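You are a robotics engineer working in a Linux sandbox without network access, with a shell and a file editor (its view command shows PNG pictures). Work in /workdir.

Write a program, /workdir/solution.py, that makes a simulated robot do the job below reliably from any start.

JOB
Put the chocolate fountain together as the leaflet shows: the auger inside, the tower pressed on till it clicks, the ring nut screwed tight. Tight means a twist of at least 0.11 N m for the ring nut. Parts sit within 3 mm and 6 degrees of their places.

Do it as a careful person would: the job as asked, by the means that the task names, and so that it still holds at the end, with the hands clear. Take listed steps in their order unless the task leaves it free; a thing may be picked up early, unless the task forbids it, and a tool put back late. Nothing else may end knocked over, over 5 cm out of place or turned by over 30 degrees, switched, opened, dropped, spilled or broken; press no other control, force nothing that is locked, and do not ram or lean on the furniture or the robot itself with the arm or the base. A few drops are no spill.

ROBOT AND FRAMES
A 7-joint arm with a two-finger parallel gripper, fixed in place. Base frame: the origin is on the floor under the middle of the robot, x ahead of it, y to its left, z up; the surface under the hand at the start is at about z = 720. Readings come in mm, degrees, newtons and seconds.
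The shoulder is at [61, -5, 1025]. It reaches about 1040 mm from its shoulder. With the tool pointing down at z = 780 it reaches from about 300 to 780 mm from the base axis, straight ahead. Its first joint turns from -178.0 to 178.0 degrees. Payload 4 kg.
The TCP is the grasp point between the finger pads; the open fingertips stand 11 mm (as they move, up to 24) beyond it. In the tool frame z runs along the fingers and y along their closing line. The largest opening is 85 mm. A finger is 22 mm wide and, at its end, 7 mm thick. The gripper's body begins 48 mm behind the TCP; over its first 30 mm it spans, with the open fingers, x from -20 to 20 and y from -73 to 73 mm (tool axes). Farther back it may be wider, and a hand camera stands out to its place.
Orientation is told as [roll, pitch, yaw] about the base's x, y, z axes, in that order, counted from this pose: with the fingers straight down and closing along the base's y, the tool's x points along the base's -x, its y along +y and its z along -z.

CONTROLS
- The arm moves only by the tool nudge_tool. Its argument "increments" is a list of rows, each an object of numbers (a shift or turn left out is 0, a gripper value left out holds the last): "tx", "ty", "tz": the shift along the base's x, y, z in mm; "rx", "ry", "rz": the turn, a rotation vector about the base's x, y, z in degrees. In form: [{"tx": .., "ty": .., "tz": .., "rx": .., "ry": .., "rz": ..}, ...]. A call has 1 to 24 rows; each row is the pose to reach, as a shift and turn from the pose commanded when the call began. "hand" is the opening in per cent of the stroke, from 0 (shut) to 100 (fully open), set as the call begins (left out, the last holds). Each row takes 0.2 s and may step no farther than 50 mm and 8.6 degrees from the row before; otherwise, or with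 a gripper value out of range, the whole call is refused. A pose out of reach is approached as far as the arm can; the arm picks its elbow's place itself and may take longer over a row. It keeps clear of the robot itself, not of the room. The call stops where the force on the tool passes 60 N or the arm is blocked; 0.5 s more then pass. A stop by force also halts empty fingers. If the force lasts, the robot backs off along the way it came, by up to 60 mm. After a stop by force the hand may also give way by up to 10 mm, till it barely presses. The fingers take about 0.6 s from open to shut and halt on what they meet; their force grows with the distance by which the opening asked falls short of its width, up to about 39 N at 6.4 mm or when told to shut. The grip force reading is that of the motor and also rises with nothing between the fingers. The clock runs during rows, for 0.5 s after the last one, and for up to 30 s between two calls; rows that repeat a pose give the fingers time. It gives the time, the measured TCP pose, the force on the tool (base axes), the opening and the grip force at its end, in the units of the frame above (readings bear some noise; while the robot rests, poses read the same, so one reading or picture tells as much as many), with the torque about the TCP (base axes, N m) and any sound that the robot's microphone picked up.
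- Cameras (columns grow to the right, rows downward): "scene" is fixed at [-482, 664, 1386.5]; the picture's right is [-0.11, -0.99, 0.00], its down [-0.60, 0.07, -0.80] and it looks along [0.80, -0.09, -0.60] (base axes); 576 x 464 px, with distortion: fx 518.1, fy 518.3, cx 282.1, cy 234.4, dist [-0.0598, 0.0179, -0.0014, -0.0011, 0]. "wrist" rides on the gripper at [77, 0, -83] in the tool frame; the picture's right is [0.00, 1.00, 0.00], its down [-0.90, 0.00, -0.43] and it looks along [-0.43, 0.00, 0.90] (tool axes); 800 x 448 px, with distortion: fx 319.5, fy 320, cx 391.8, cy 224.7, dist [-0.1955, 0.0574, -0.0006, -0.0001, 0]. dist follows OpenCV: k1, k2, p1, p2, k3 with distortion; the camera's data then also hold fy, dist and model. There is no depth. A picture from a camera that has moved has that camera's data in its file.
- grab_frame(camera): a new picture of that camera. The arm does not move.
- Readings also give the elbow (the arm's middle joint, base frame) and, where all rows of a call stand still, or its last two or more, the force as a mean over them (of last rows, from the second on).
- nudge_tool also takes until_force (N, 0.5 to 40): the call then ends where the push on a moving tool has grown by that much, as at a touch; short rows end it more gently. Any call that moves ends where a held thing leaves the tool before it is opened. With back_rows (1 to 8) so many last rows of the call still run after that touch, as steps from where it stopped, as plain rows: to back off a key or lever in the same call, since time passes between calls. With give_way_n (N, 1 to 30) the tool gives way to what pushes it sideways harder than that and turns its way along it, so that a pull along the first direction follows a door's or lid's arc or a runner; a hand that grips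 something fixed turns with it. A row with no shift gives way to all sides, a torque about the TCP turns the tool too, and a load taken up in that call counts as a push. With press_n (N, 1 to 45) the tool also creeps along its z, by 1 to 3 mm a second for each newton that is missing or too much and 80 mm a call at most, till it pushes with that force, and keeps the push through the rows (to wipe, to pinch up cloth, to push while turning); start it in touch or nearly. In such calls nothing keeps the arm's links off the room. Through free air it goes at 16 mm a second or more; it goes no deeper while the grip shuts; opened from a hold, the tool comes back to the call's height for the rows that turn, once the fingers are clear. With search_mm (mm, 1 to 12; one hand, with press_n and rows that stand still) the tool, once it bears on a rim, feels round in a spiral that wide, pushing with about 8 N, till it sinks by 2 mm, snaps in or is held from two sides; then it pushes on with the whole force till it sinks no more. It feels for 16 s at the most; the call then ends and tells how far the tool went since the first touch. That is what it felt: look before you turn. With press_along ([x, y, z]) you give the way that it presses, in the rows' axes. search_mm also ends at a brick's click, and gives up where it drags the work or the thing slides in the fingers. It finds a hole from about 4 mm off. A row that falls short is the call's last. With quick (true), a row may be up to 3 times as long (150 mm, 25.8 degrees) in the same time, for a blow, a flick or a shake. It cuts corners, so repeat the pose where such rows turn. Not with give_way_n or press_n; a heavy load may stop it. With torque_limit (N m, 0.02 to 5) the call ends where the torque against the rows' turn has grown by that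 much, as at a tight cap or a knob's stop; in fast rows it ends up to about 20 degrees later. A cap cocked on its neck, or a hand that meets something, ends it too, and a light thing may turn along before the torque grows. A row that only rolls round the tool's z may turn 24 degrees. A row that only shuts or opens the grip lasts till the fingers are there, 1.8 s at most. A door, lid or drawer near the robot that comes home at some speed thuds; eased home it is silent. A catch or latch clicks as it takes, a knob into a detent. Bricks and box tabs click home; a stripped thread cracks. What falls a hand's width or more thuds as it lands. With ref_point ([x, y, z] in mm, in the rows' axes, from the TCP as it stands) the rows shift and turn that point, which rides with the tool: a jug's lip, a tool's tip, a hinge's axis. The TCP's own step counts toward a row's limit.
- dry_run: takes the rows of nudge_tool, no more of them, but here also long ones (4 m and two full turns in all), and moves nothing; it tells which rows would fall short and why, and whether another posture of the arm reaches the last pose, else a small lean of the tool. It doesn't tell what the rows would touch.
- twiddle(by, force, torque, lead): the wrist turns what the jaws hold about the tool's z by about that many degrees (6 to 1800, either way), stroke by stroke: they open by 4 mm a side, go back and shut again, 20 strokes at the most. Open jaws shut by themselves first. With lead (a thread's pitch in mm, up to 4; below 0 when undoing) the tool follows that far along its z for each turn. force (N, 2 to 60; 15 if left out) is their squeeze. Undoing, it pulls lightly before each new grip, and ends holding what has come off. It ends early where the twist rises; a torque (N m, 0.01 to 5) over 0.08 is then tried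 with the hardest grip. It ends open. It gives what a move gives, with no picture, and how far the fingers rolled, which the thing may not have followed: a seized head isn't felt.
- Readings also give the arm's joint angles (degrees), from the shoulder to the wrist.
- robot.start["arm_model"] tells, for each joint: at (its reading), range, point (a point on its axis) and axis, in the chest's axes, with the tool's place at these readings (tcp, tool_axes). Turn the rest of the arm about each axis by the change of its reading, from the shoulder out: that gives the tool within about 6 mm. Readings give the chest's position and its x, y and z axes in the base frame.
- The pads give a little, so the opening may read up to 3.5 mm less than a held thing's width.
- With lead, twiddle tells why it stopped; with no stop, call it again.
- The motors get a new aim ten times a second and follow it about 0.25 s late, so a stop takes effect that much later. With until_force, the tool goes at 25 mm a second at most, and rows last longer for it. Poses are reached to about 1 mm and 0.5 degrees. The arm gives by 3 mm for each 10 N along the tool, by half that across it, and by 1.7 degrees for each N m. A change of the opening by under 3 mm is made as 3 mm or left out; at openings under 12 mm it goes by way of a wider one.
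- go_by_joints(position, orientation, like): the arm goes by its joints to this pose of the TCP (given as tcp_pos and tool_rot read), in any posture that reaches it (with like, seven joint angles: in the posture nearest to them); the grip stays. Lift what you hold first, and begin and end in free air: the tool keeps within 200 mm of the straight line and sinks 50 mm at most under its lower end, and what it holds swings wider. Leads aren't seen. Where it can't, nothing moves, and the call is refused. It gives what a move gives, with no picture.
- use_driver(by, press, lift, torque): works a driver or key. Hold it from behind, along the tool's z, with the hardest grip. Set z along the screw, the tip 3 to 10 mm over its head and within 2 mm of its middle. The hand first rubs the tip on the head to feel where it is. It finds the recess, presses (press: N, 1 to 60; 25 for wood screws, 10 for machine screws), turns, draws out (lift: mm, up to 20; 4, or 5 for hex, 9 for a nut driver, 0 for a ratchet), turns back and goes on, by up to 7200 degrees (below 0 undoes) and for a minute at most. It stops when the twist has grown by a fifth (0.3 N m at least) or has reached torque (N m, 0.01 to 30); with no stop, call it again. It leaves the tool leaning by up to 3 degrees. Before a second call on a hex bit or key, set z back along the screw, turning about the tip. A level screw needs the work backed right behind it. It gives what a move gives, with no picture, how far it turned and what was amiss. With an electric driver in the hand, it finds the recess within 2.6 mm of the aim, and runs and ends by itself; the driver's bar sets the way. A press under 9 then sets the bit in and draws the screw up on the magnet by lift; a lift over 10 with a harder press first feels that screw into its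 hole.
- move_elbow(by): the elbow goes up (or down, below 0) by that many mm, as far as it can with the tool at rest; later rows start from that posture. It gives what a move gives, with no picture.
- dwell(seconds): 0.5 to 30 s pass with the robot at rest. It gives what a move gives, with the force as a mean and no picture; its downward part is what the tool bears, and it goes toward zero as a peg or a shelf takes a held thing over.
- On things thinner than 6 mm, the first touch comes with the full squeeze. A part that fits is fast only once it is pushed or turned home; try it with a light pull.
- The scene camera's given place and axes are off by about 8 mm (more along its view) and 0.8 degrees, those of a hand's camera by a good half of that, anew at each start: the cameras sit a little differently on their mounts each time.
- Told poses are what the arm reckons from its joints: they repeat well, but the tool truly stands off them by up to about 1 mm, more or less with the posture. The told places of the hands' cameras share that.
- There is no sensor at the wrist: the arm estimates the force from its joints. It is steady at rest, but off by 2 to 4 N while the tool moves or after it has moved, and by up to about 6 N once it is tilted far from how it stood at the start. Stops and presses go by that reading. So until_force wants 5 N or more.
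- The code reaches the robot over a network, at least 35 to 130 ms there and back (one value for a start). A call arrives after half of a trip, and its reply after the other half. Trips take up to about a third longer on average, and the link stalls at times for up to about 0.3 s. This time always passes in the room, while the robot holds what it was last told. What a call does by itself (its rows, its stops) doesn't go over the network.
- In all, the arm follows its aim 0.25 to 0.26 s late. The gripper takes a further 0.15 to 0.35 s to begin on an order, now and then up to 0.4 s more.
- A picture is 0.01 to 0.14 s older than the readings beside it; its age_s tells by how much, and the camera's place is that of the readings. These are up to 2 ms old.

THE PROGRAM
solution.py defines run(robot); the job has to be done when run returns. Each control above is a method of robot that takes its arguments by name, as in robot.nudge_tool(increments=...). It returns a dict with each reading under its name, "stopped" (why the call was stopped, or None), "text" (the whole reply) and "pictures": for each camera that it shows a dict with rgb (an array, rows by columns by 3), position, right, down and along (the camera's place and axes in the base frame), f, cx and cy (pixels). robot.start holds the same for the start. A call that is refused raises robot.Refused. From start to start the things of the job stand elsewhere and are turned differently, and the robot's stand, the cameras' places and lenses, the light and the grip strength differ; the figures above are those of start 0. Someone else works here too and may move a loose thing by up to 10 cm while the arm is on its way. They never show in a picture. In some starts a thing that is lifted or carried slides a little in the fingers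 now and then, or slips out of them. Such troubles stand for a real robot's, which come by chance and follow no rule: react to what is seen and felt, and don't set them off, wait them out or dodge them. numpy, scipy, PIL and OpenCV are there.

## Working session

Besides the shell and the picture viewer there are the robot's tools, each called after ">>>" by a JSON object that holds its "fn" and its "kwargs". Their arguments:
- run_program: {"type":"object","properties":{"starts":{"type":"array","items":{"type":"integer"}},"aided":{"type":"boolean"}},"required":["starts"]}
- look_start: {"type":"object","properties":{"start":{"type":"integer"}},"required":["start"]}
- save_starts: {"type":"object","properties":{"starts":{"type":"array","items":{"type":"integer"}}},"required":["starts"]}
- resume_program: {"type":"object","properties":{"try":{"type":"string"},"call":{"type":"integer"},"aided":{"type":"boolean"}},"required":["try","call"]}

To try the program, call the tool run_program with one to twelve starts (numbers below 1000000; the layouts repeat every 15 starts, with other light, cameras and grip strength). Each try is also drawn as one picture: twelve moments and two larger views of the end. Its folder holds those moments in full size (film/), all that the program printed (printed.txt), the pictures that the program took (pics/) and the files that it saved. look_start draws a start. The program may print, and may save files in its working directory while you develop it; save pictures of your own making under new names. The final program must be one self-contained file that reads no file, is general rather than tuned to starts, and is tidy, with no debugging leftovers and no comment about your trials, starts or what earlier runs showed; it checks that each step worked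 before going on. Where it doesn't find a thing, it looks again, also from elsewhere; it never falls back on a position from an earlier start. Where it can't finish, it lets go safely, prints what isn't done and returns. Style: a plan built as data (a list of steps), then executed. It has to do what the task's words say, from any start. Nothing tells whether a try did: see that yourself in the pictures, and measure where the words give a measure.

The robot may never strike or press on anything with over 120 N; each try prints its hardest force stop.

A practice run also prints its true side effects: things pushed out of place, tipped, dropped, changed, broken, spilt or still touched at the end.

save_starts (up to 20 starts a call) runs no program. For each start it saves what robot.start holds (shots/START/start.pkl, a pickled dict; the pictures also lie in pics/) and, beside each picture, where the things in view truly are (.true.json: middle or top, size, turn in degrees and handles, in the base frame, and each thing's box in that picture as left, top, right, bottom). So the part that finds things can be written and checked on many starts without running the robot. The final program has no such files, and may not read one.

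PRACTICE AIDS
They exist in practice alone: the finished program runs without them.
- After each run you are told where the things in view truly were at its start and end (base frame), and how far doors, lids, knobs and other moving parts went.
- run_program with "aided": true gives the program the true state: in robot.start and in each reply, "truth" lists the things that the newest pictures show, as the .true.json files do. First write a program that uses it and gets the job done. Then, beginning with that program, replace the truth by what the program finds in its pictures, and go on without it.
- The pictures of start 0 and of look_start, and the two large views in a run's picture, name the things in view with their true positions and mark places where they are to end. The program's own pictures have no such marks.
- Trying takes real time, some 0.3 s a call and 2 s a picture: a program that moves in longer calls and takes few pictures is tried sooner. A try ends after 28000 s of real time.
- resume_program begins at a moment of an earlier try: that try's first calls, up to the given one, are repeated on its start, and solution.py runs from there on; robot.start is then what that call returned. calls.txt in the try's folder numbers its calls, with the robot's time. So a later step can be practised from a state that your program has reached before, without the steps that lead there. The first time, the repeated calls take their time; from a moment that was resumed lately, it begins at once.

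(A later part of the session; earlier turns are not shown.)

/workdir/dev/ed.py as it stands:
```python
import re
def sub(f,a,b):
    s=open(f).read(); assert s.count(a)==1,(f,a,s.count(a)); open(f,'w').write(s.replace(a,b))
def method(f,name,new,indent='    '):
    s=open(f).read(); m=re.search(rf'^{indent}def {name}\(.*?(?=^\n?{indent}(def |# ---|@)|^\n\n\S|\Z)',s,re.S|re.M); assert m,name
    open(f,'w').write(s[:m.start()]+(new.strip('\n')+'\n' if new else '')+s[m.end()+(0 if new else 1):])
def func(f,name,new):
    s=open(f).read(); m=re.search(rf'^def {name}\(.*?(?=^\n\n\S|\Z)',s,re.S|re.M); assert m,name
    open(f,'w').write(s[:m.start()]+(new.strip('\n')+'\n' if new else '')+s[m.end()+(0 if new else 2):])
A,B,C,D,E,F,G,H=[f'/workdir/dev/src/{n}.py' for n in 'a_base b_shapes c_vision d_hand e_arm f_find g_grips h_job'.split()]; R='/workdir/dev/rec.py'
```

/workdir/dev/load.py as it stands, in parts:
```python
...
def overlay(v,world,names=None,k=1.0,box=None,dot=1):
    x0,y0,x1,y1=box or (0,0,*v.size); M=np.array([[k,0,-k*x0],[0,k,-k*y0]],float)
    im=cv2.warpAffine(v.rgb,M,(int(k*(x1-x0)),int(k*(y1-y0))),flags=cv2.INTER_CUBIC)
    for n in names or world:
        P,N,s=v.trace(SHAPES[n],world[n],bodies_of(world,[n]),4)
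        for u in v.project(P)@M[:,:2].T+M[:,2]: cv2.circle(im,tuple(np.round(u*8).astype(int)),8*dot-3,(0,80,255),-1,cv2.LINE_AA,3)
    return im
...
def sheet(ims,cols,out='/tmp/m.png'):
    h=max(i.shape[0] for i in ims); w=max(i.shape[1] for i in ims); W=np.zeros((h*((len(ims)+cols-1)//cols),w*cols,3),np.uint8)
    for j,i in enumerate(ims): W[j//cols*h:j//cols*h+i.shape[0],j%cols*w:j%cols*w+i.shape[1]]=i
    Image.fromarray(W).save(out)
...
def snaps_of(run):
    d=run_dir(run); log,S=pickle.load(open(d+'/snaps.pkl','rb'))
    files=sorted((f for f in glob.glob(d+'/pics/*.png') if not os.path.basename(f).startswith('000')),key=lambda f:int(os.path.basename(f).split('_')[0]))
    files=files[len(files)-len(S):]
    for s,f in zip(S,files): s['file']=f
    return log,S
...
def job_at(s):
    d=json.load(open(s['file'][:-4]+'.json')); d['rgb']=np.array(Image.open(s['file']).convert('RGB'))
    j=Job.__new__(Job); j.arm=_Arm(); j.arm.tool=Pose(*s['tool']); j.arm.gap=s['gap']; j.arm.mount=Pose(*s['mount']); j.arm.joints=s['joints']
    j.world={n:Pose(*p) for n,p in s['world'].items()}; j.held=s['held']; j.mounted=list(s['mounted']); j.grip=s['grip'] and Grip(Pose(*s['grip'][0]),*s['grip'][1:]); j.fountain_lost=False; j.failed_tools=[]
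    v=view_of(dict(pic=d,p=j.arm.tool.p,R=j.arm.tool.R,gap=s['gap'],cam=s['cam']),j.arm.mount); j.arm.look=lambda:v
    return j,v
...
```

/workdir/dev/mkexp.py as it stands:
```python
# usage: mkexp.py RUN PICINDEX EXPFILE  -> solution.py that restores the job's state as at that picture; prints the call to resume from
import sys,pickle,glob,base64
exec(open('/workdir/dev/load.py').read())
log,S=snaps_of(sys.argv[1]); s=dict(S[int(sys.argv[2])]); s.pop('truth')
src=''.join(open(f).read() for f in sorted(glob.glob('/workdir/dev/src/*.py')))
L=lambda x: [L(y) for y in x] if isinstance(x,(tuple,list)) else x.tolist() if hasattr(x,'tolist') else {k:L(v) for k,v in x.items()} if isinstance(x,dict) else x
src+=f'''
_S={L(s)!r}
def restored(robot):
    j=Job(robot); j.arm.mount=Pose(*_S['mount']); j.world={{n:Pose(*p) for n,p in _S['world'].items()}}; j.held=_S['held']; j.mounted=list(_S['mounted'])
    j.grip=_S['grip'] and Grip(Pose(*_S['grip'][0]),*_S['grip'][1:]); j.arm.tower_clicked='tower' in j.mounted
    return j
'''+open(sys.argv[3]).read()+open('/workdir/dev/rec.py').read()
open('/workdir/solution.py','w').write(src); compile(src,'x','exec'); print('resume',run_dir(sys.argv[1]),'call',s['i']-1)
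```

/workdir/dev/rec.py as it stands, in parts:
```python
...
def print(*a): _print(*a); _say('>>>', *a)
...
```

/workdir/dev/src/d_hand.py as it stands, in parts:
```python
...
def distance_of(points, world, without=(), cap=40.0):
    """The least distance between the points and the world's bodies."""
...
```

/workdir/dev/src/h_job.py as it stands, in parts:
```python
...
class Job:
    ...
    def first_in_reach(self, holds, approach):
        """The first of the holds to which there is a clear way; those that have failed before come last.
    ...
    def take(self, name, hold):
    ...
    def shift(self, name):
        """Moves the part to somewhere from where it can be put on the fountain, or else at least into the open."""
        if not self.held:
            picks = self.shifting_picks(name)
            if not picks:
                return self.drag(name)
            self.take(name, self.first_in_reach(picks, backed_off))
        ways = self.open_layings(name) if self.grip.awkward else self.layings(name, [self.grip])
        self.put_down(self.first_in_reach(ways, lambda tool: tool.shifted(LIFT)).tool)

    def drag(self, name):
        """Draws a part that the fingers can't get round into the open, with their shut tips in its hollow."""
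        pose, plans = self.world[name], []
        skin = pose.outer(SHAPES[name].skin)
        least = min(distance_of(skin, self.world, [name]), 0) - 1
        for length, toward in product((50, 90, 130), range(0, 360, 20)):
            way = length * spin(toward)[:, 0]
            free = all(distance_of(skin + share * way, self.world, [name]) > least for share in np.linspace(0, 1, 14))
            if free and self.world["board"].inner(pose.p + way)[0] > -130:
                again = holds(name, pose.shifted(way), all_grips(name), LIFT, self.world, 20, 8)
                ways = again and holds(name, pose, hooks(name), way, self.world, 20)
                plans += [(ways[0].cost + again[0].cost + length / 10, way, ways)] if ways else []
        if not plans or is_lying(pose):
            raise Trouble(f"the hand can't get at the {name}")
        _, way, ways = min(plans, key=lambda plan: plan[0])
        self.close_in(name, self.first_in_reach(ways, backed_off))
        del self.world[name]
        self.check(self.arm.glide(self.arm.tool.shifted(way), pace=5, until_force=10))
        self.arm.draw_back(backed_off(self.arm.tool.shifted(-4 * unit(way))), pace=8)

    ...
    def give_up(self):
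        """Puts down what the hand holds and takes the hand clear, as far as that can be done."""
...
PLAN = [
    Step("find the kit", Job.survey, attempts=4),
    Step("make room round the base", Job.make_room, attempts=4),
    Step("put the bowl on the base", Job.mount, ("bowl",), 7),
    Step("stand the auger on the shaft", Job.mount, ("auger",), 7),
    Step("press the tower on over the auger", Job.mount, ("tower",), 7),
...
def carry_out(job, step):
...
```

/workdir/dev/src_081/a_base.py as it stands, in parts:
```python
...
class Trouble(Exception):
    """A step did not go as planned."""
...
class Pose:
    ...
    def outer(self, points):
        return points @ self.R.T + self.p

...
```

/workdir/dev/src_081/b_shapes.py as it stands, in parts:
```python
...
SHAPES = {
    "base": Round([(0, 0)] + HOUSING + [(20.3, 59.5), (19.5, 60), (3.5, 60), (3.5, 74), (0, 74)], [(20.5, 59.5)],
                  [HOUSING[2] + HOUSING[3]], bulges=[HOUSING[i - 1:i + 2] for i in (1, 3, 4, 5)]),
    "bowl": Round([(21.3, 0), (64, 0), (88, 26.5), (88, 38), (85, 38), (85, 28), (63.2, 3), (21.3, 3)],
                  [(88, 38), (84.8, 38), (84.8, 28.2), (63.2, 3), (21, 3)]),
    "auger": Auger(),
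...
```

>>> {"fn": "run_program", "kwargs": {"starts": [1,2,5,9,13,14], "aided": true}}

```text
start 1: the program ran to its end; ended at 921 s after 543 calls; force stops 0; side effects: none; picture: runs/083_start1/film.png
truly, at the start (base frame, mm): crown middle [440.0, 479.0, 731.0], turned 151.0 degrees; fountain bowl middle [625.0, 425.0, 745.0], turned -90.0 degrees; auger middle [670.0, 70.0, 787.0], turned -90.0 degrees; large tier middle [468.0, -52.0, 739.0], turned -83.0 degrees; medium tier middle [495.0, 340.0, 739.0], turned -90.0 degrees; small tier middle [451.0, 143.0, 739.0], turned -25.0 degrees; fountain tower middle [677.0, -75.0, 748.0], turned 3.0 degrees; ring nut middle [738.0, 179.0, 735.0], turned -97.0 degrees; fountain base middle [625.0, 220.0, 763.0], turned -90.0 degrees; chocolate fountain kit board middle [580.0, 220.0, 730.0], turned -90.0 degrees
truly, at the end (base frame, mm): crown middle [625.0, 221.0, 912.0], turned 122.0 degrees; fountain bowl middle [625.0, 221.0, 797.0], turned -122.0 degrees; auger middle [625.0, 220.0, 847.0], turned 170.0 degrees; large tier middle [625.0, 220.0, 834.0], turned -33.0 degrees; medium tier middle [625.0, 220.0, 860.0], turned -133.0 degrees; small tier middle [624.0, 221.0, 886.0], turned -65.0 degrees; fountain tower middle [625.0, 220.0, 854.0], turned -153.0 degrees; ring nut middle [625.0, 220.0, 927.0], turned 99.0 degrees; fountain base middle [625.0, 220.0, 763.0], turned -90.0 degrees; chocolate fountain kit board middle [580.0, 220.0, 730.0], turned -90.0 degrees; chocolate fountain leaflet middle [924.0, 194.0, 853.0], turned -99.0 degrees
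setup: there is no clear way for the hand
done

start 2: the program ran to its end; ended at 423 s after 190 calls; force stops 0; side effects: none; picture: runs/083_start2/film.png
truly, at the start (base frame, mm): crown middle [426.0, 480.0, 725.0], turned 155.0 degrees; fountain bowl middle [575.0, 325.0, 745.0], turned -90.0 degrees; auger middle [620.0, -30.0, 787.0], turned -91.0 degrees; large tier middle [429.0, -167.0, 739.0], turned 44.0 degrees; medium tier middle [445.0, 240.0, 739.0], turned -90.0 degrees; small tier middle [426.0, 47.0, 739.0], turned -173.0 degrees; fountain tower middle [590.0, -77.0, 748.0], turned 95.0 degrees; ring nut middle [688.0, -244.0, 731.0], turned -43.0 degrees; fountain base middle [575.0, 120.0, 763.0], turned -90.0 degrees; chocolate fountain kit board middle [530.0, 120.0, 730.0], turned -90.0 degrees
truly, at the end (base frame, mm): crown middle [426.0, 480.0, 725.0], turned 155.0 degrees; fountain bowl middle [575.0, 120.0, 797.0], turned -95.0 degrees; auger middle [662.0, 78.0, 736.0], turned -17.0 degrees; large tier middle [429.0, -167.0, 739.0], turned 44.0 degrees; medium tier middle [445.0, 240.0, 739.0], turned -90.0 degrees; small tier middle [426.0, 47.0, 739.0], turned -173.0 degrees; fountain tower middle [490.0, 60.0, 748.0], turned 35.0 degrees; ring nut middle [609.0, 23.0, 746.0], turned -57.0 degrees; fountain base middle [575.0, 120.0, 763.0], turned -90.0 degrees; chocolate fountain kit board middle [530.0, 120.0, 730.0], turned -90.0 degrees; chocolate fountain leaflet middle [844.0, 44.0, 853.0], turned -91.0 degrees
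stand the auger on the shaft: the hand can't get at the auger
stand the auger on the shaft: the hand can't get at the auger
stand the auger on the shaft: the hand can't get at the auger
stand the auger on the shaft: the hand can't get at the auger
stand the auger on the shaft: the hand can't get at the auger
stand the auger on the shaft: the hand can't get at the auger
stand the auger on the shaft: the hand can't get at the auger
Not done: stand the auger on the shaft

start 5: the program ran to its end; ended at 459 s after 194 calls; force stops 0; side effects: none; picture: runs/083_start5/film.png
truly, at the start (base frame, mm): crown middle [436.0, 473.0, 731.0], turned -171.0 degrees; fountain bowl middle [621.0, 379.0, 745.0], turned -13.0 degrees; auger middle [620.0, 20.0, 787.0], turned -90.0 degrees; large tier middle [408.0, -83.0, 739.0], turned -85.0 degrees; medium tier middle [445.0, 290.0, 739.0], turned -90.0 degrees; small tier middle [436.0, 97.0, 739.0], turned -21.0 degrees; fountain tower middle [556.0, -118.0, 748.0], turned 9.0 degrees; ring nut middle [590.0, -30.0, 737.0], turned 169.0 degrees; fountain base middle [575.0, 170.0, 763.0], turned -90.0 degrees; chocolate fountain kit board middle [530.0, 170.0, 730.0], turned -90.0 degrees
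truly, at the end (base frame, mm): crown middle [436.0, 473.0, 731.0], turned -171.0 degrees; fountain bowl middle [575.0, 170.0, 797.0], turned -55.0 degrees; auger middle [659.0, 201.0, 736.0], turned 24.0 degrees; large tier middle [408.0, -83.0, 739.0], turned -85.0 degrees; medium tier middle [445.0, 290.0, 739.0], turned -90.0 degrees; small tier middle [436.0, 97.0, 739.0], turned -21.0 degrees; fountain tower middle [468.0, 156.0, 748.0], turned -153.0 degrees; ring nut middle [641.0, 95.0, 746.0], turned -44.0 degrees; fountain base middle [575.0, 170.0, 763.0], turned -90.0 degrees; chocolate fountain kit board middle [530.0, 170.0, 730.0], turned -90.0 degrees
stand the auger on the shaft: the fingers did not shut on the auger as planned
stand the auger on the shaft: the hand can't get at the auger
stand the auger on the shaft: the hand can't get at the auger
stand the auger on the shaft: the hand can't get at the auger
stand the auger on the shaft: the hand can't get at the auger
stand the auger on the shaft: the hand can't get at the auger
stand the auger on the shaft: the hand can't get at the auger
Not done: stand the auger on the shaft

start 9: the program ran to its end; ended at 965 s after 526 calls; force stops 0; side effects: none; picture: runs/083_start9/film.png
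truly, at the start (base frame, mm): crown middle [86.0, 605.0, 731.0], turned 155.0 degrees; fountain bowl middle [248.0, 636.0, 745.0], turned -45.0 degrees; auger middle [530.0, 417.0, 787.0], turned -45.0 degrees; large tier middle [475.0, 204.0, 739.0], turned 12.0 degrees; medium tier middle [216.0, 484.0, 739.0], turned -45.0 degrees; small tier middle [371.0, 322.0, 739.0], turned -45.0 degrees; fountain tower middle [630.0, 376.0, 748.0], turned -54.0 degrees; ring nut middle [239.0, 375.0, 737.0], turned -68.0 degrees; fountain base middle [393.0, 491.0, 763.0], turned -45.0 degrees; chocolate fountain kit board middle [361.0, 460.0, 730.0], turned -45.0 degrees
truly, at the end (base frame, mm): crown middle [393.0, 491.0, 912.0], turned 121.0 degrees; fountain bowl middle [393.0, 492.0, 797.0], turned -79.0 degrees; auger middle [392.0, 491.0, 847.0], turned 30.0 degrees; large tier middle [393.0, 491.0, 834.0], turned 16.0 degrees; medium tier middle [393.0, 491.0, 860.0], turned -40.0 degrees; small tier middle [392.0, 492.0, 886.0], turned -70.0 degrees; fountain tower middle [393.0, 492.0, 854.0], turned -131.0 degrees; ring nut middle [393.0, 492.0, 927.0], turned 159.0 degrees; fountain base middle [393.0, 492.0, 763.0], turned -45.0 degrees; chocolate fountain kit board middle [361.0, 460.0, 730.0], turned -45.0 degrees; chocolate fountain leaflet middle [507.0, 770.0, 853.0], turned -50.0 degrees
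truly, parts that move: flags drawer slides from 0 (shut) to 220 (open) mm: 0 at the start, 0 to 0 on the way, 0 at the end
setup: there is no clear way for the hand
done

start 13: the program ran to its end; ended at 1018 s after 559 calls; force stops 0; side effects: none; picture: runs/083_start13/film.png
truly, at the start (base frame, mm): crown middle [99.0, 591.0, 731.0], turned 114.0 degrees; fountain bowl middle [283.0, 672.0, 745.0], turned -45.0 degrees; auger middle [566.0, 452.0, 787.0], turned -45.0 degrees; large tier middle [494.0, 255.0, 739.0], turned -134.0 degrees; medium tier middle [251.0, 520.0, 739.0], turned -45.0 degrees; small tier middle [337.0, 376.0, 739.0], turned -38.0 degrees; fountain tower middle [606.0, 334.0, 748.0], turned 98.0 degrees; ring nut middle [673.0, 391.0, 737.0], turned 168.0 degrees
truly, at the end (base frame, mm): crown middle [428.0, 527.0, 912.0], turned 73.0 degrees; fountain bowl middle [428.0, 527.0, 797.0], turned -81.0 degrees; auger middle [428.0, 527.0, 847.0], turned -120.0 degrees; large tier middle [428.0, 526.0, 834.0], turned -144.0 degrees; medium tier middle [428.0, 528.0, 860.0], turned -90.0 degrees; small tier middle [428.0, 527.0, 886.0], turned 11.0 degrees; fountain tower middle [428.0, 527.0, 854.0], turned 96.0 degrees; ring nut middle [428.0, 527.0, 927.0], turned 85.0 degrees; fountain base middle [428.0, 527.0, 763.0], turned -45.0 degrees; chocolate fountain kit board middle [396.0, 495.0, 730.0], turned -45.0 degrees; chocolate fountain leaflet middle [673.0, 668.0, 853.0], turned -57.0 degrees
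setup: there is no clear way for the hand
press the tower on over the auger: the tower has left the fingers
press the tower on over the auger: the tower has left the fingers
slide the small tier down the tower: the small tier has left the fingers
done

start 14: the program ran to its end; ended at 909 s after 514 calls; force stops 0; side effects: none; picture: runs/083_start14/film.png
truly, at the start (base frame, mm): crown middle [392.0, 543.0, 730.0], turned 112.0 degrees; fountain bowl middle [610.0, 418.0, 745.0], turned 8.0 degrees; auger middle [620.0, 70.0, 787.0], turned -90.0 degrees; large tier middle [435.0, -93.0, 738.0], turned 119.0 degrees; medium tier middle [445.0, 340.0, 739.0], turned -90.0 degrees; small tier middle [378.0, 217.0, 739.0], turned -14.0 degrees; fountain tower middle [753.0, -33.0, 742.0], turned 103.0 degrees; ring nut middle [696.0, 102.0, 734.0], turned -111.0 degrees; fountain base middle [575.0, 220.0, 763.0], turned -90.0 degrees; chocolate fountain kit board middle [530.0, 220.0, 730.0], turned -90.0 degrees
truly, at the end (base frame, mm): crown middle [576.0, 221.0, 912.0], turned 43.0 degrees; fountain bowl middle [575.0, 221.0, 797.0], turned -32.0 degrees; auger middle [575.0, 220.0, 847.0], turned -70.0 degrees; large tier middle [576.0, 221.0, 833.0], turned 168.0 degrees; medium tier middle [576.0, 220.0, 859.0], turned -90.0 degrees; small tier middle [576.0, 221.0, 885.0], turned -75.0 degrees; fountain tower middle [576.0, 220.0, 854.0], turned -65.0 degrees; ring nut middle [576.0, 220.0, 927.0], turned 158.0 degrees; fountain base middle [575.0, 220.0, 763.0], turned -90.0 degrees; chocolate fountain kit board middle [530.0, 220.0, 730.0], turned -90.0 degrees; chocolate fountain leaflet middle [879.0, 159.0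, 853.0], turned -80.0 degrees
setup: there is no clear way for the hand
done
```

```bash
cd /workdir && for d in runs/083_*; do echo "== $d"; grep -E "SETUP|>>>|TAKE (aug|tow|rin)|PUT DOWN|SEARCHED|REFUSED|CPU" $d/log.txt | cut -c1-130 | uniq -f3 | head -32; done
```

```text
== runs/083_start1
[26 p7 49s] SETUP auger [-59.7 -31.4  -0. ]
[26 p7 49s] TAKE auger cost 33 lean 78 open 33 [-15.  64.   0. 122.  44. -82.   4.]
[40 p9 104s] >>> setup: there is no clear way for the hand
[41 p9 106s] PUT DOWN auger [576.1  56.  828.6]
[51 p11 135s] SETUP tower [  79.4 -114.9   -0. ]
[51 p11 135s] TAKE tower cost 15 lean 4 open 68.4 [-7. 57.  0. 69.  1. 58. 10.]
[64 p13 164s] PUT DOWN tower [622.   95.  759.2]
[74 p15 181s] SETUP ring nut [-56.1  19.8  -0. ]
[74 p15 181s] TAKE ring nut cost 28 lean 32 open 48 [ 23.  57.   0.  81.  51.  24. -76.]
[88 p17 211s] PUT DOWN ring nut [517.  220.  756.4]
[112 p23 249s] SEARCHED {'tower': ([661.0, 92.0, 748.0], 94)}
[147 p29 307s] TAKE auger cost 1 lean 1 open 37 [ 6. 40.  0. 87.  2. 53.  3.]
[181 p35 351s] TAKE tower cost 45 lean 20 open 58.4 [ -1.  60.   0.  66. -19.  66.  28.]
[195 p37 374s] PUT DOWN tower [568.6  37.8 758. ]
[208 p40 401s] TAKE tower cost 6 lean 26 open 64.3 [-13.  56.   0.  80. -26.  60. -46.]
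[443 p74 744s] TAKE ring nut cost 3 lean 15 open 36 [ 36.  44.   0. 103.  28.  27. 105.]
[456 p76 769s] PUT DOWN ring nut [580.2  17.4 764.2]
[471 p79 800s] TAKE ring nut cost 19 lean 65 open 56 [-34.  66.   0. 112. -95.  65. 167.]
[486 p81 837s] PUT DOWN ring nut [584.3   0.5 760.5]
[500 p84 870s] TAKE ring nut cost 20 lean 8 open 56 [  0.  45.   0. 100.   1.  27.  -1.]
[543 p90 921s] >>> done
[543 p90 921s] CPU 173 s
== runs/083_start13
[27 p7 51s] SETUP auger [ 85.1 -91.8  -0. ]
[27 p7 51s] TAKE auger cost 24 lean 78 open 43 [ 43.  64.   0. 119.  -3. -82.  -0.]
[40 p9 104s] >>> setup: there is no clear way for the hand
[41 p9 107s] PUT DOWN auger [425.4 376.2 828. ]
[51 p11 133s] SETUP tower [ 102.7 -102.5   -0. ]
[51 p11 133s] TAKE tower cost 8 lean 16 open 64.3 [ 23.  58.   0.  69. -20.  50.  87.]
[65 p13 164s] PUT DOWN tower [540.4 485.1 756.9]
[74 p15 177s] SETUP ring nut [-33.1 -72.3  -0. ]
[74 p15 177s] TAKE ring nut cost 28 lean 45 open 48 [  48.   63.    0.   77.   74.   39. -118.]
[91 p17 209s] PUT DOWN ring nut [399.5 415.5 756.1]
[144 p26 289s] TAKE auger cost 1 lean 1 open 37 [46. 40.  0. 86.  2. 54.  3.]
[178 p32 333s] TAKE tower cost 32 lean 36 open 58.6 [ 30.  53.   0.  94. -73.  28. -64.]
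[190 p34 356s] PUT DOWN tower [612.3 282.8 767.1]
[191 p34 364s] >>> press the tower on over the auger: the tower has left the fingers
[204 p38 381s] SEARCHED {'tower': ([605.0, 455.0, 749.0], 94)}
[204 p38 381s] TAKE tower cost 11 lean 4 open 68.4 [39. 72.  0. 35.  4. 76. 53.]
[216 p40 421s] PUT DOWN tower [551.9 364.6 758.8]
[238 p46 459s] SEARCHED {'tower': ([566.0, 328.0, 748.0], 93)}
[238 p46 459s] TAKE tower cost 10 lean 27 open 64.3 [ 24.  72.   0.  40. -19.  87. -64.]
[250 p48 497s] >>> press the tower on over the auger: the tower has left the fingers
[263 p52 513s] SEARCHED {'tower': ([605.0, 306.0, 750.0], 94)}
[263 p52 513s] TAKE tower cost 4 lean 26 open 64.3 [ 19.  71.   0.  43. -22.  82. -52.]
[412 p73 763s] >>> slide the small tier down the tower: the small tier has left the fingers
[427 p77 789s] SEARCHED {'small tier': ([336.0, 378.0, 740.0], 0)}
[496 p89 902s] TAKE ring nut cost 48 lean 65 open 48 [ 77.  66.   0. 123. 124.  69. 161.]
[509 p91 937s] PUT DOWN ring nut [512.9 270.3 761.3]
[524 p94 973s] TAKE ring nut cost 20 lean 8 open 56 [ 31.  45.   0. 101.   1.  26.  -2.]
[559 p99 1017s] >>> done
[559 p99 1017s] CPU 210 s
== runs/083_start14
[27 p7 53s] SETUP auger [-24.8 -73.1   0. ]
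[27 p7 53s] TAKE auger cost 29 lean 78 open 43 [-24.  75.   0.  64. -64.  96. 143.]
[41 p9 112s] >>> setup: there is no clear way for the hand
[42 p9 114s] PUT DOWN auger [569.2  24.1 827.7]
[51 p11 134s] SETUP tower [  46.4 -108.7    0. ]
[51 p11 134s] TAKE tower cost 18 lean 24 open 50.4 [-14.  64.   0.  61. -29.  52. -89.]
[67 p13 167s] PUT DOWN tower [596.6 105.1 755.5]
[78 p15 184s] SETUP ring nut [-61.9  40.8   0. ]
[78 p15 184s] TAKE ring nut cost 30 lean 36 open 48 [  21.   53.    0.   96.   81.   25. -114.]
[89 p17 224s] PUT DOWN ring nut [458.8 239.3 755.3]
[137 p26 297s] TAKE auger cost 1 lean 2 open 37 [ 3. 38.  0. 90. -2. 52. -2.]
[168 p32 338s] TAKE tower cost 43 lean 34 open 50.4 [ -5.  64.   0.  63. -27.  77.   8.]
[181 p34 358s] PUT DOWN tower [526.8  81.4 762.4]
[197 p37 384s] TAKE tower cost 21 lean 37 open 54.3 [ -6.  58.   0.  84. -30.  67. -13.]
[417 p69 711s] TAKE ring nut cost 2 lean 10 open 36 [ 39.  43.   0. 103.  18.  32.  96.]
[429 p71 735s] PUT DOWN ring nut [449.5 341.  765.2]
[442 p74 760s] TAKE ring nut cost 21 lean 10 open 62 [ 47.  48.   0.  92.  15.  41. 168.]
[454 p76 810s] PUT DOWN ring nut [441.4 353.6 751.6]
[478 p82 864s] SEARCHED {'ring nut': ([446.0, 344.0, 737.0], 1)}
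[478 p82 864s] TAKE ring nut cost 20 lean 7 open 56 [ 41.  45.   0. 100.  -1.  27.  -0.]
[514 p87 909s] >>> done
[514 p87 909s] CPU 186 s
== runs/083_start2
[27 p7 53s] SETUP auger [133.3 -41.7  -0. ]
[27 p7 53s] TAKE auger cost 35 lean 78 open 33 [-34.  75.   0.  64. -64.  96. 143.]
[41 p9 113s] PUT DOWN auger [678.9 117.5 753.1]
[52 p11 133s] SETUP tower [-42.6 -61.1  -0. ]
[52 p11 133s] TAKE tower cost 32 lean 18 open 58.4 [ -10.   67.    0.   49.   -5.   82. -161.]
[67 p13 168s] PUT DOWN tower [511.1  24.4 758.7]
[80 p15 202s] SETUP ring nut [  86.6 -109.    -0. ]
[80 p15 202s] TAKE ring nut cost 45 lean 57 open 62 [-22.  62.   0. 113.   1. -52.   1.]
[93 p17 229s] PUT DOWN ring nut [607.4   3.1 760.1]
[95 p17 234s] REFUSED go_by_joints it found no way there; nothing moved
[124 p23 278s] SEARCHED {'ring nut': ([610.0, 24.0, 746.0], 92)}
[164 p29 337s] >>> stand the auger on the shaft: the hand can't get at the auger
[190 p35 423s] >>> Not done: stand the auger on the shaft
[190 p35 423s] CPU 147 s
== runs/083_start5
[27 p7 52s] SETUP auger [116.3  56.1  -0. ]
[27 p7 52s] TAKE auger cost 29 lean 78 open 43 [-30.  72.   0.  72. -67.  91. 147.]
[40 p9 111s] PUT DOWN auger [627.8 265.7 755.2]
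[51 p11 133s] SETUP tower [-54.2 -13.6  -0. ]
[51 p11 133s] TAKE tower cost 17 lean 4 open 58.4 [-15.  47.   0.  94.   7.  40.  83.]
[64 p13 159s] PUT DOWN tower [460.2 192.6 758.9]
[75 p15 186s] SETUP ring nut [111.  -77.6   0. ]
[75 p15 186s] TAKE ring nut cost 26 lean 43 open 48 [-21.  70.   0.  55. -31.  87. 142.]
[91 p17 222s] PUT DOWN ring nut [625.1  75.6 756.1]
[137 p26 299s] TAKE auger cost 28 lean 42 open 33 [45. 73.  0. 48. 40. 79. 55.]
[150 p27 322s] >>> stand the auger on the shaft: the fingers did not shut on the auger as planned
[172 p33 374s] SEARCHED {'auger': ([658.0, 202.0, 739.0], 85)}
[172 p33 374s] >>> stand the auger on the shaft: the hand can't get at the auger
[194 p38 459s] >>> Not done: stand the auger on the shaft
[194 p38 459s] CPU 162 s
== runs/083_start9
[27 p7 50s] SETUP auger [-101.1   25.5   -0. ]
[27 p7 50s] TAKE auger cost 32 lean 78 open 33 [ 24.  64.   0. 123.  35. -84.   4.]
[39 p9 104s] >>> setup: there is no clear way for the hand
[40 p9 106s] PUT DOWN auger [481.1 305.4 828.4]
[49 p11 130s] SETUP tower [126.3 -56.1  -0. ]
[49 p11 130s] TAKE tower cost 17 lean 4 open 58.4 [ 35.  68.   0.  44.  -5.  68. -87.]
[64 p13 159s] PUT DOWN tower [501.8 473.7 758.4]
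[75 p15 185s] SETUP ring nut [ 11.3 -96.9   0. ]
[75 p15 185s] TAKE ring nut cost 27 lean 46 open 48 [  87.   61.    0.   82.   30.   76. -154.]
[88 p17 218s] PUT DOWN ring nut [417.7 385.6 755.6]
[140 p26 309s] TAKE auger cost 1 lean 1 open 37 [37. 40.  0. 87. -2. 53.  5.]
[175 p32 353s] TAKE tower cost 36 lean 51 open 58.6 [ 22.  65.   0.  76. -65.  60. -46.]
[188 p34 376s] PUT DOWN tower [618.7 230.6 773.3]
[210 p40 412s] SEARCHED {'tower': ([570.0, 276.0, 749.0], 94)}
[210 p40 412s] TAKE tower cost 7 lean 26 open 64.3 [42. 55.  0. 83. 38. 47. 67.]
[435 p72 776s] TAKE ring nut cost 3 lean 25 open 36 [ 32.  52.   0.  87. -35.  47. -66.]
[451 p74 800s] PUT DOWN ring nut [474.3 318.6 763.8]
[463 p77 822s] TAKE ring nut cost 18 lean 10 open 62 [  33.   49.    0.   89.  -14.   45. -158.]
[475 p79 871s] PUT DOWN ring nut [520.9 235.2 750.9]
[492 p82 918s] TAKE ring nut cost 21 lean 0 open 56 [28. 48.  0. 92. -0. 40. 93.]
[526 p87 965s] >>> done
[526 p87 965s] CPU 195 s
```

```bash
cd /workdir && grep -A8 "^\[137 p26" runs/083_start5/log.txt | cut -c1-220; python3 - <<'EOF'
exec(open('/workdir/dev/load.py').read())
log,S=snaps_of('083_start5')
for i in range(143,152): print(i,log[i][0],{k:v for k,v in log[i][1].items() if k!='increments'},log[i][2].get('tcp_pos'),log[i][2].get('finger_gap'),log[i][2].get('ft_force'),log[i][2].get('stopped'))
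ims=[]
for run,k in (('083_start5',27),('083_start2',29)):
    log,S=snaps_of(run); j,v=job_at(S[k]); ims.append(overlay(v,j.world,[n for n in j.world if n in('auger','ring nut','bowl')]))
sheet(ims,1)
EOF
```

```text
[137 p26 299s] TAKE auger cost 28 lean 42 open 33 [45. 73.  0. 48. 40. 79. 55.]
[143 p27 312s]   close look 0.67 [ 1.1 -0.3 -0.3] 0.6deg ERR [-8.1 19.1  2. ] tilt 92/90
[150 p27 322s] >>> stand the auger on the shaft: the fingers did not shut on the auger as planned
[172 p33 374s] SEARCHED {'auger': ([658.0, 202.0, 739.0], 85)}
[172 p33 374s] >>> stand the auger on the shaft: the hand can't get at the auger
[176 p34 392s] >>> stand the auger on the shaft: the hand can't get at the auger
[180 p35 406s] >>> stand the auger on the shaft: the hand can't get at the auger
[184 p36 420s] >>> stand the auger on the shaft: the hand can't get at the auger
[188 p37 434s] >>> stand the auger on the shaft: the hand can't get at the auger
143 grab_frame {'camera': 'wrist'} None None None None
144 nudge_tool {'until_force': 12} [620.4, 284.5, 760.8] 32.8 [-0.8, -0.4, 3.3] None
145 nudge_tool {'until_force': 12} [622.7, 278.0, 752.9] 32.8 [-0.3, 1.7, 2.2] None
146 nudge_tool {} [622.9, 280.0, 753.6] 32.8 [0.4, -0.5, 1.1] None
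147 nudge_tool {} [623.2, 277.1, 753.2] 32.8 [-0.5, -0.3, 0.4] None
148 nudge_tool {} [622.7, 279.1, 753.0] 32.8 [0.5, -1.4, -0.1] None
149 nudge_tool {} [622.9, 279.1, 752.9] 32.8 [-1.3, -0.5, 0.6] None
150 nudge_tool {'hand': 0.0} [622.8, 279.0, 752.8] 0.0 [-1.6, -0.6, 0.2] None
151 nudge_tool {'hand': 14.117647058823529} [622.9, 279.0, 752.9] 11.9 [-1.8, -0.7, 0.1] None
```

View /tmp/m.png

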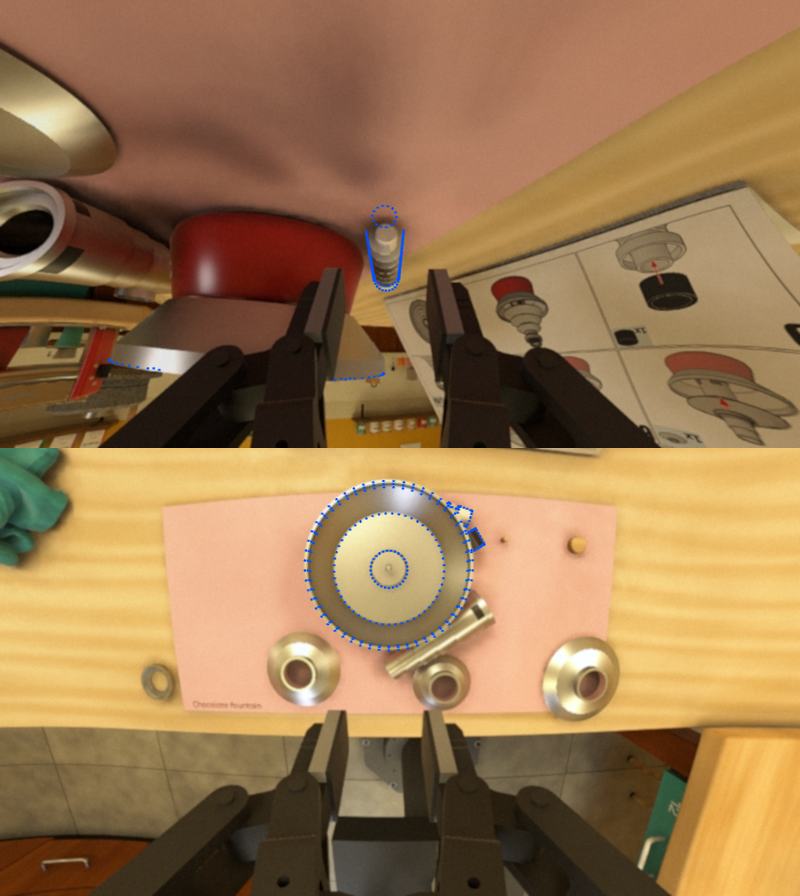

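```bash
cd /workdir && cat > /tmp/e5.py <<'EOF'
exec(open('/workdir/dev/ed.py').read())
sub(H,'''            if not picks:
                return self.drag(name)
            self.take(name, self.first_in_reach(picks, backed_off))
''','''            if not picks:
                return self.uncover(name) if self.can_uncover(name) else self.drag(name)
            self.take(name, self.first_in_reach(picks, backed_off))
''')
sub(H,'''    def drag(self, name):''','''    def can_uncover(self, name):
        skin = self.world[name].outer(SHAPES[name].skin)
        loose = {other: self.world[other] for other in self.mounted if "tower" not in self.mounted}
        return distance_of(skin, loose, cap=100) < 70

    def uncover(self, name):
        """Takes the bowl off again, and first what stands in it, to get a part out from under its rim."""
        while self.mounted:
            self.shift(self.mounted.pop())
        if name in self.world:
            self.shift(name)
        raise Trouble(f"the bowl had to come off to get at the {name}")

    def drag(self, name):''')
EOF
python3 /tmp/e5.py && cat > dev/x_rest.py <<'EOF'

def run(robot):
    job = restored(robot)
    for index, step in enumerate(PLAN[3:6]):
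        if not carry_out(job, step):
            job.give_up(); print('Not done: ' + step.aim); return
    print('done')
EOF
python3 dev/mkexp.py 083_start2 29 dev/x_rest.py
```

```text
resume /workdir/runs/083_start2 call 163
```

>>> {"fn": "resume_program", "kwargs": {"try": "083_start2", "call": 163, "aided": true}}

```text
start 2: the program ran to its end; ended at 737 s after 218 calls; force stops 0; side effects: none; picture: runs/084_start2/film.png
truly, at the start (base frame, mm): crown middle [426.0, 480.0, 725.0], turned 155.0 degrees; fountain bowl middle [575.0, 325.0, 745.0], turned -90.0 degrees; auger middle [620.0, -30.0, 787.0], turned -91.0 degrees; large tier middle [429.0, -167.0, 739.0], turned 44.0 degrees; medium tier middle [445.0, 240.0, 739.0], turned -90.0 degrees; small tier middle [426.0, 47.0, 739.0], turned -173.0 degrees; fountain tower middle [590.0, -77.0, 748.0], turned 95.0 degrees; ring nut middle [688.0, -244.0, 731.0], turned -43.0 degrees; fountain base middle [575.0, 120.0, 763.0], turned -90.0 degrees; chocolate fountain kit board middle [530.0, 120.0, 730.0], turned -90.0 degrees
truly, at the end (base frame, mm): crown middle [426.0, 480.0, 725.0], turned 155.0 degrees; fountain bowl middle [576.0, 120.0, 797.0], turned -60.0 degrees; large tier middle [428.0, -168.0, 739.0], turned 44.0 degrees; medium tier middle [445.0, 240.0, 739.0], turned -90.0 degrees; small tier middle [426.0, 47.0, 739.0], turned -173.0 degrees; fountain tower middle [575.0, 120.0, 854.0], turned 22.0 degrees; ring nut middle [614.0, 16.0, 746.0], turned -57.0 degrees; fountain base middle [575.0, 120.0, 763.0], turned -90.0 degrees; chocolate fountain kit board middle [530.0, 120.0, 730.0], turned -90.0 degrees; chocolate fountain leaflet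 middle [844.0, 44.0, 853.0], turned -91.0 degrees
stand the auger on the shaft: the bowl had to come off to get at the auger
done
```

```bash
cd /workdir && grep -E "SETUP|>>>|TAKE|PUT DOWN|SEARCHED|REFUSED|CPU|SEAT|close look" runs/084_start2/log.txt | cut -c1-190; python3 dev/mkexp.py 083_start5 33 dev/x_rest.py
```

```text
[3 p0 341s] TAKE bowl cost 12 lean 25 open 30.0 [ 29.  64.   0.  46.  16.  89. -52.]
[7 p1 353s]   close look 0.72 [-1.1 -0.  -0.1] 0.0deg ERR [ 0.4 -1.4  0.5] tilt 0/0
[14 p2 363s] PUT DOWN bowl [508.5 438.9 763.6]
[24 p4 381s] TAKE auger cost 59 lean 20 open 33 [19. 71.  0. 41. 16. 80. 49.]
[30 p5 400s]   close look 0.83 [-0.2  0.5  0.1] 0.2deg ERR [ 1.2 -1.2  1.6] tilt 90/90
[38 p6 411s] PUT DOWN auger [ 557.1 -166.4  842.5]
[49 p8 440s] >>> stand the auger on the shaft: the bowl had to come off to get at the auger
[54 p9 451s] TAKE bowl cost 24 lean 25 open 30.0 [ 18.  71.   0.  40. -21.  83.  37.]
[58 p10 459s]   close look 0.75 [0.  0.5 0. ] 0.3deg ERR [ 0.  -1.   0.3] tilt 0/0
[90 p14 497s]   SEAT bowl ('[0.4 0.2 1.4] 0.3deg', '0.75') ERR [ 0.9 -1.   0.8] tilt 0/0 ERR [ 0.4 -1.1 -0.6] tilt 0/0
[93 p15 503s] TAKE auger cost 1 lean 2 open 37 [-19.  40.   0.  86.   3.  54.  88.]
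[97 p16 514s]   close look 0.82 [ 0.1 -1.3  0.5] 1.0deg ERR [2.4 1.6 6.1] tilt 1/0
[117 p20 543s]   SEAT auger ('[-0.2 -0.2  0. ] 0.1deg', '0.43') ERR [ 1.  -1.1  0.5] tilt 0/0 ERR [ 1.3 -0.9  0.5] tilt 0/0
[120 p21 549s] TAKE tower cost 38 lean 51 open 58.6 [-18.  71.   0.  58. -28.  94. 152.]
[126 p22 568s]   close look 0.59 [ 0.5 -0.3  0.1] 0.1deg ERR [ 1.7 -1.9  1.1] tilt 94/94
[137 p23 581s] PUT DOWN tower [ 550.3 -190.5  764.7]
[166 p31 654s] SEARCHED {'tower': ([550.0, -118.0, 748.0], 92)}
[166 p31 654s] TAKE tower cost 10 lean 16 open 64.3 [-4. 47.  0. 97. 28. 37. 72.]
[170 p32 661s]   close look 0.65 [ 0.3 -0.2  2.4] 1.6deg ERR [ 1.1 -1.4  0.7] tilt 94/94
[218 p38 737s]   SEAT tower ('[-0.5 -0.3  0.5] 0.3deg', '0.53') ERR [ 1.4 -1.5  1.2] tilt 0/0 ERR [ 2.  -0.8  0.7] tilt 0/0
[218 p38 737s] >>> done
[218 p38 737s] CPU 89 s
resume /workdir/runs/083_start5 call 171
```

View /workdir/runs/084_start2/film.png

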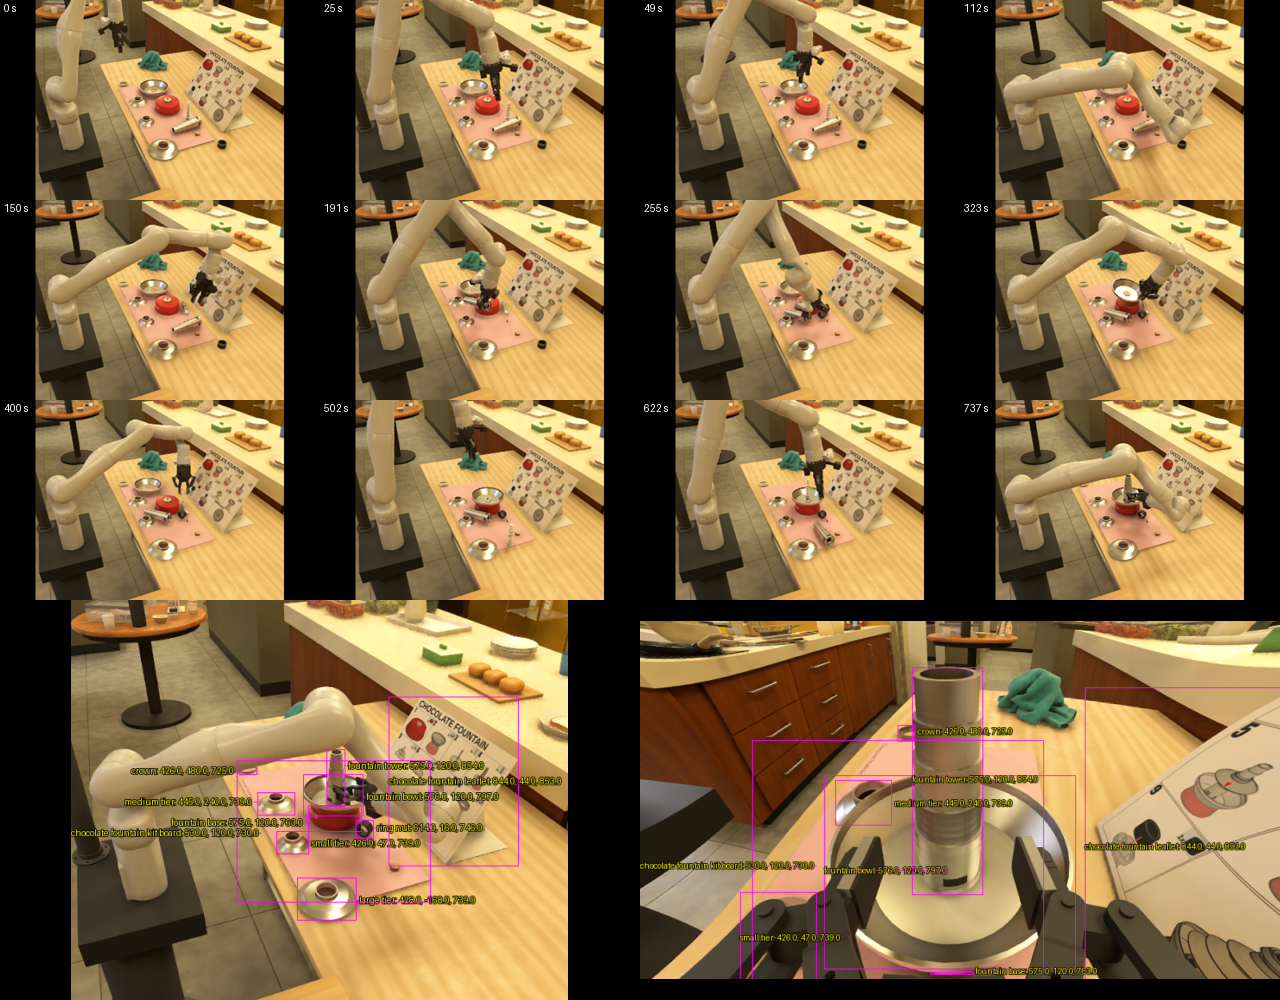

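>>> {"fn": "resume_program", "kwargs": {"try": "083_start5", "call": 171, "aided": true}}

```text
start 5: the program ran to its end; ended at 825 s after 231 calls; force stops 0; side effects: none; picture: runs/085_start5/film.png
truly, at the start (base frame, mm): crown middle [436.0, 473.0, 731.0], turned -171.0 degrees; fountain bowl middle [621.0, 379.0, 745.0], turned -13.0 degrees; auger middle [620.0, 20.0, 787.0], turned -90.0 degrees; large tier middle [408.0, -83.0, 739.0], turned -85.0 degrees; medium tier middle [445.0, 290.0, 739.0], turned -90.0 degrees; small tier middle [436.0, 97.0, 739.0], turned -21.0 degrees; fountain tower middle [556.0, -118.0, 748.0], turned 9.0 degrees; ring nut middle [590.0, -30.0, 737.0], turned 169.0 degrees; fountain base middle [575.0, 170.0, 763.0], turned -90.0 degrees; chocolate fountain kit board middle [530.0, 170.0, 730.0], turned -90.0 degrees
truly, at the end (base frame, mm): crown middle [436.0, 473.0, 731.0], turned -171.0 degrees; fountain bowl middle [576.0, 170.0, 797.0], turned -72.0 degrees; large tier middle [408.0, -83.0, 739.0], turned -85.0 degrees; medium tier middle [445.0, 290.0, 739.0], turned -90.0 degrees; small tier middle [430.0, 97.0, 739.0], turned -19.0 degrees; fountain tower middle [575.0, 170.0, 854.0], turned 155.0 degrees; fountain base middle [575.0, 170.0, 763.0], turned -90.0 degrees; chocolate fountain kit board middle [530.0, 170.0, 730.0], turned -90.0 degrees; chocolate fountain leaflet middle [871.0, 163.0, 853.0], turned -95.0 degrees
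stand the auger on the shaft: the auger has to be taken another way
stand the auger on the shaft: the auger has left the fingers
done
```

```bash
cd /workdir && grep -E "SETUP|>>>|TAKE|PUT DOWN|SEARCHED|REFUSED|CPU|SEAT|close look|TOUCH" runs/085_start5/log.txt | cut -c1-190
```

```text
[19 p5 420s] SEARCHED {'auger': ([658.0, 202.0, 736.0], 89)}
[19 p5 420s] TAKE auger cost 79 lean 54 open 33 [  45.   85.    0.   28.   46.   97. -114.]
[26 p6 438s]   close look 0.58 [-0.3  1.2  1.8] 1.7deg ERR [-0.7  1.8  0.4] tilt 90/90
[26 p6 438s] >>> stand the auger on the shaft: the auger has to be taken another way
[32 p7 449s] TAKE auger cost 65 lean 55 open 33 [  46.   84.    0.   34.   48.   93. -122.]
[37 p8 463s]   close look 0.62 [ 0.  -0.1  0. ] 0.2deg ERR [-0.8  1.6  0.4] tilt 90/90
[47 p9 476s] PUT DOWN auger [ 528.6 -153.3  751.8]
[57 p10 511s] nudge_tool heard None | stopped in row 8: TOUCH [528.9, -152.9, 751.6] [1.9, 1.8, 1.7] 20.3 
[66 p12 529s] TAKE auger cost 27 lean 23 open 43 [-29.  50.   0.  94. -32.  46. -53.]
[70 p13 536s]   close look 0.78 [-0.5  0.3 -0.1] 0.6deg ERR [-1.7 -1.   3.1] tilt 89/90
[76 p13 547s] >>> stand the auger on the shaft: the auger has left the fingers
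[90 p17 566s] SEARCHED {'auger': ([549.0, -86.0, 738.0], 89)}
[90 p17 566s] TAKE auger cost 31 lean 12 open 43 [-22.  46.   0.  99. -20.  35. -67.]
[94 p18 587s]   close look 0.69 [ 0.1 -0.7  0.3] 0.2deg ERR [-0.6  1.6  1. ] tilt 90/90
[114 p21 619s] nudge_tool heard None | stopped in row 13: TOUCH [565.6, 184.0, 888.7] [-1.0, -1.4, 3.3] 20.3 
[118 p22 624s]   SEAT auger ('[ 0.2 -0.3  0. ] 0.4deg', '0.54') ERR [-1.4  1.9  0.4] tilt 0/0 ERR [-1.4  1.8  0.4] tilt 0/0
[122 p23 634s] TAKE tower cost 30 lean 37 open 58.6 [51. 52.  0. 95. 37. 59. 33.]
[127 p24 647s]   close look 0.67 [0.3 1.2 0.6] 1.0deg ERR [-0.2  1.7  1.1] tilt 94/94
[133 p25 657s] PUT DOWN tower [516.2 406.3 767.2]
[148 p28 688s] TAKE tower cost 8 lean 16 open 64.3 [  44.   60.    0.   66.   17.   60. -115.]
[153 p29 702s]   close look 0.59 [-0.6 -0.1  0.1] 0.1deg ERR [-1.9  1.1  0.9] tilt 94/94
[159 p30 714s] PUT DOWN tower [548.5 -59.1 756.8]
[166 p31 732s] nudge_tool heard None | stopped in row 8: TOUCH [549.0, -58.5, 757.1] [1.2, -1.2, 1.8] 44.7 
[173 p33 744s] TAKE tower cost 7 lean 26 open 64.3 [-22.  52.   0.  89. -30.  53. -46.]
[177 p34 750s]   close look 0.66 [ 0.6 -0.4  0.1] 0.1deg ERR [-1.   1.9  1.3] tilt 94/94
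[223 p39 813s] nudge_tool heard None | stopped in row 7: TOUCH [571.9, 177.9, 850.8] [-0.5, -2.0, 3.4] 45.2 
[231 p40 825s]   SEAT tower ('[-0.4 -0.   0.7] 0.4deg', '0.62') ERR [-1.2  2.   0.7] tilt 0/0 ERR [-0.6  1.5  0. ] tilt 0/0
[231 p40 825s] >>> done
[231 p40 825s] CPU 86 s
```

```bash
cd /workdir && cat dev/drops.py dev/mkd.sh; cp -r dev/src dev/src_085
```

```text
# ---- practice: lets parts fall on the way, to exercise the recovery
_rng = None; _swing = Arm.swing; _ins = Job.insert; _carry = [False]; _lost = [0]
def _insert(s, n):
    _carry[0] = True
    try: return _ins(s, n)
    finally: _carry[0] = False
Job.insert = _insert
def _sw(s, posture):
    global _rng
    j = _JOB[0]
    if _rng is None: _rng = np.random.default_rng(int(_R.start['pictures']['wrist']['rgb'].sum()) + _SEED)
    if _carry[0] and j.held and _DROPS.get(j.held, 0) > 0:
        last = j.is_on_axis(tool_at(posture) @ j.grip.tool.inverse(), 12)
        if last or _rng.random() < _EARLY and (j.held != 'auger' or s.tool.p[2] > 0):
            _DROPS[j.held] -= 1; f = _rng.uniform(*_SPAN) if last else _rng.uniform(0.3, 1)
            _swing(s, s.joints + (posture - s.joints) * f)
            _say('DROP', j.held, j.held_pose().p - j.world['base'].p)
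            s.set_gap(s.gap + 20); s.call('dwell', seconds=2)
            return 'the thing left the tool'
    return _swing(s, posture)
Arm.swing = _sw
class _Stop(Exception): pass
_fm = Job.find_missing
def _find(s):
    _fm(s)
    need = next((n for n in PLACES if n not in s.mounted), None)
    _say('TRUTH', {n: (t['centre'], t['tilt']) for n, t in _TRUTH.items() if n == need or n == 'auger' and need == 'tower'})
    _lost[0] = _lost[0] + 1 if need not in s.world else 0
    if _lost[0] > 1 and s.mounted: raise _Stop('lost ' + need)
Job.find_missing = _find
PLAN[:] = PLAN[:_STEPS]
# usage: mkd.sh "DROPS dict" STEPS SEED EARLY SPAN
cd /workdir; (cat dev/src/*.py dev/rec.py; echo "_DROPS, _STEPS, _SEED, _EARLY, _SPAN = $1, $2, ${3:-0}, ${4:-0.1}, ${5:-(0.2, 1.0)}"; cat dev/drops.py) > solution.py; python3 -m py_compile solution.py && wc -l solution.py
```

```bash
cd /workdir && sh dev/mkd.sh "{'auger':1,'tower':1}" 6 11 0.35
```

```text
2179 solution.py
```

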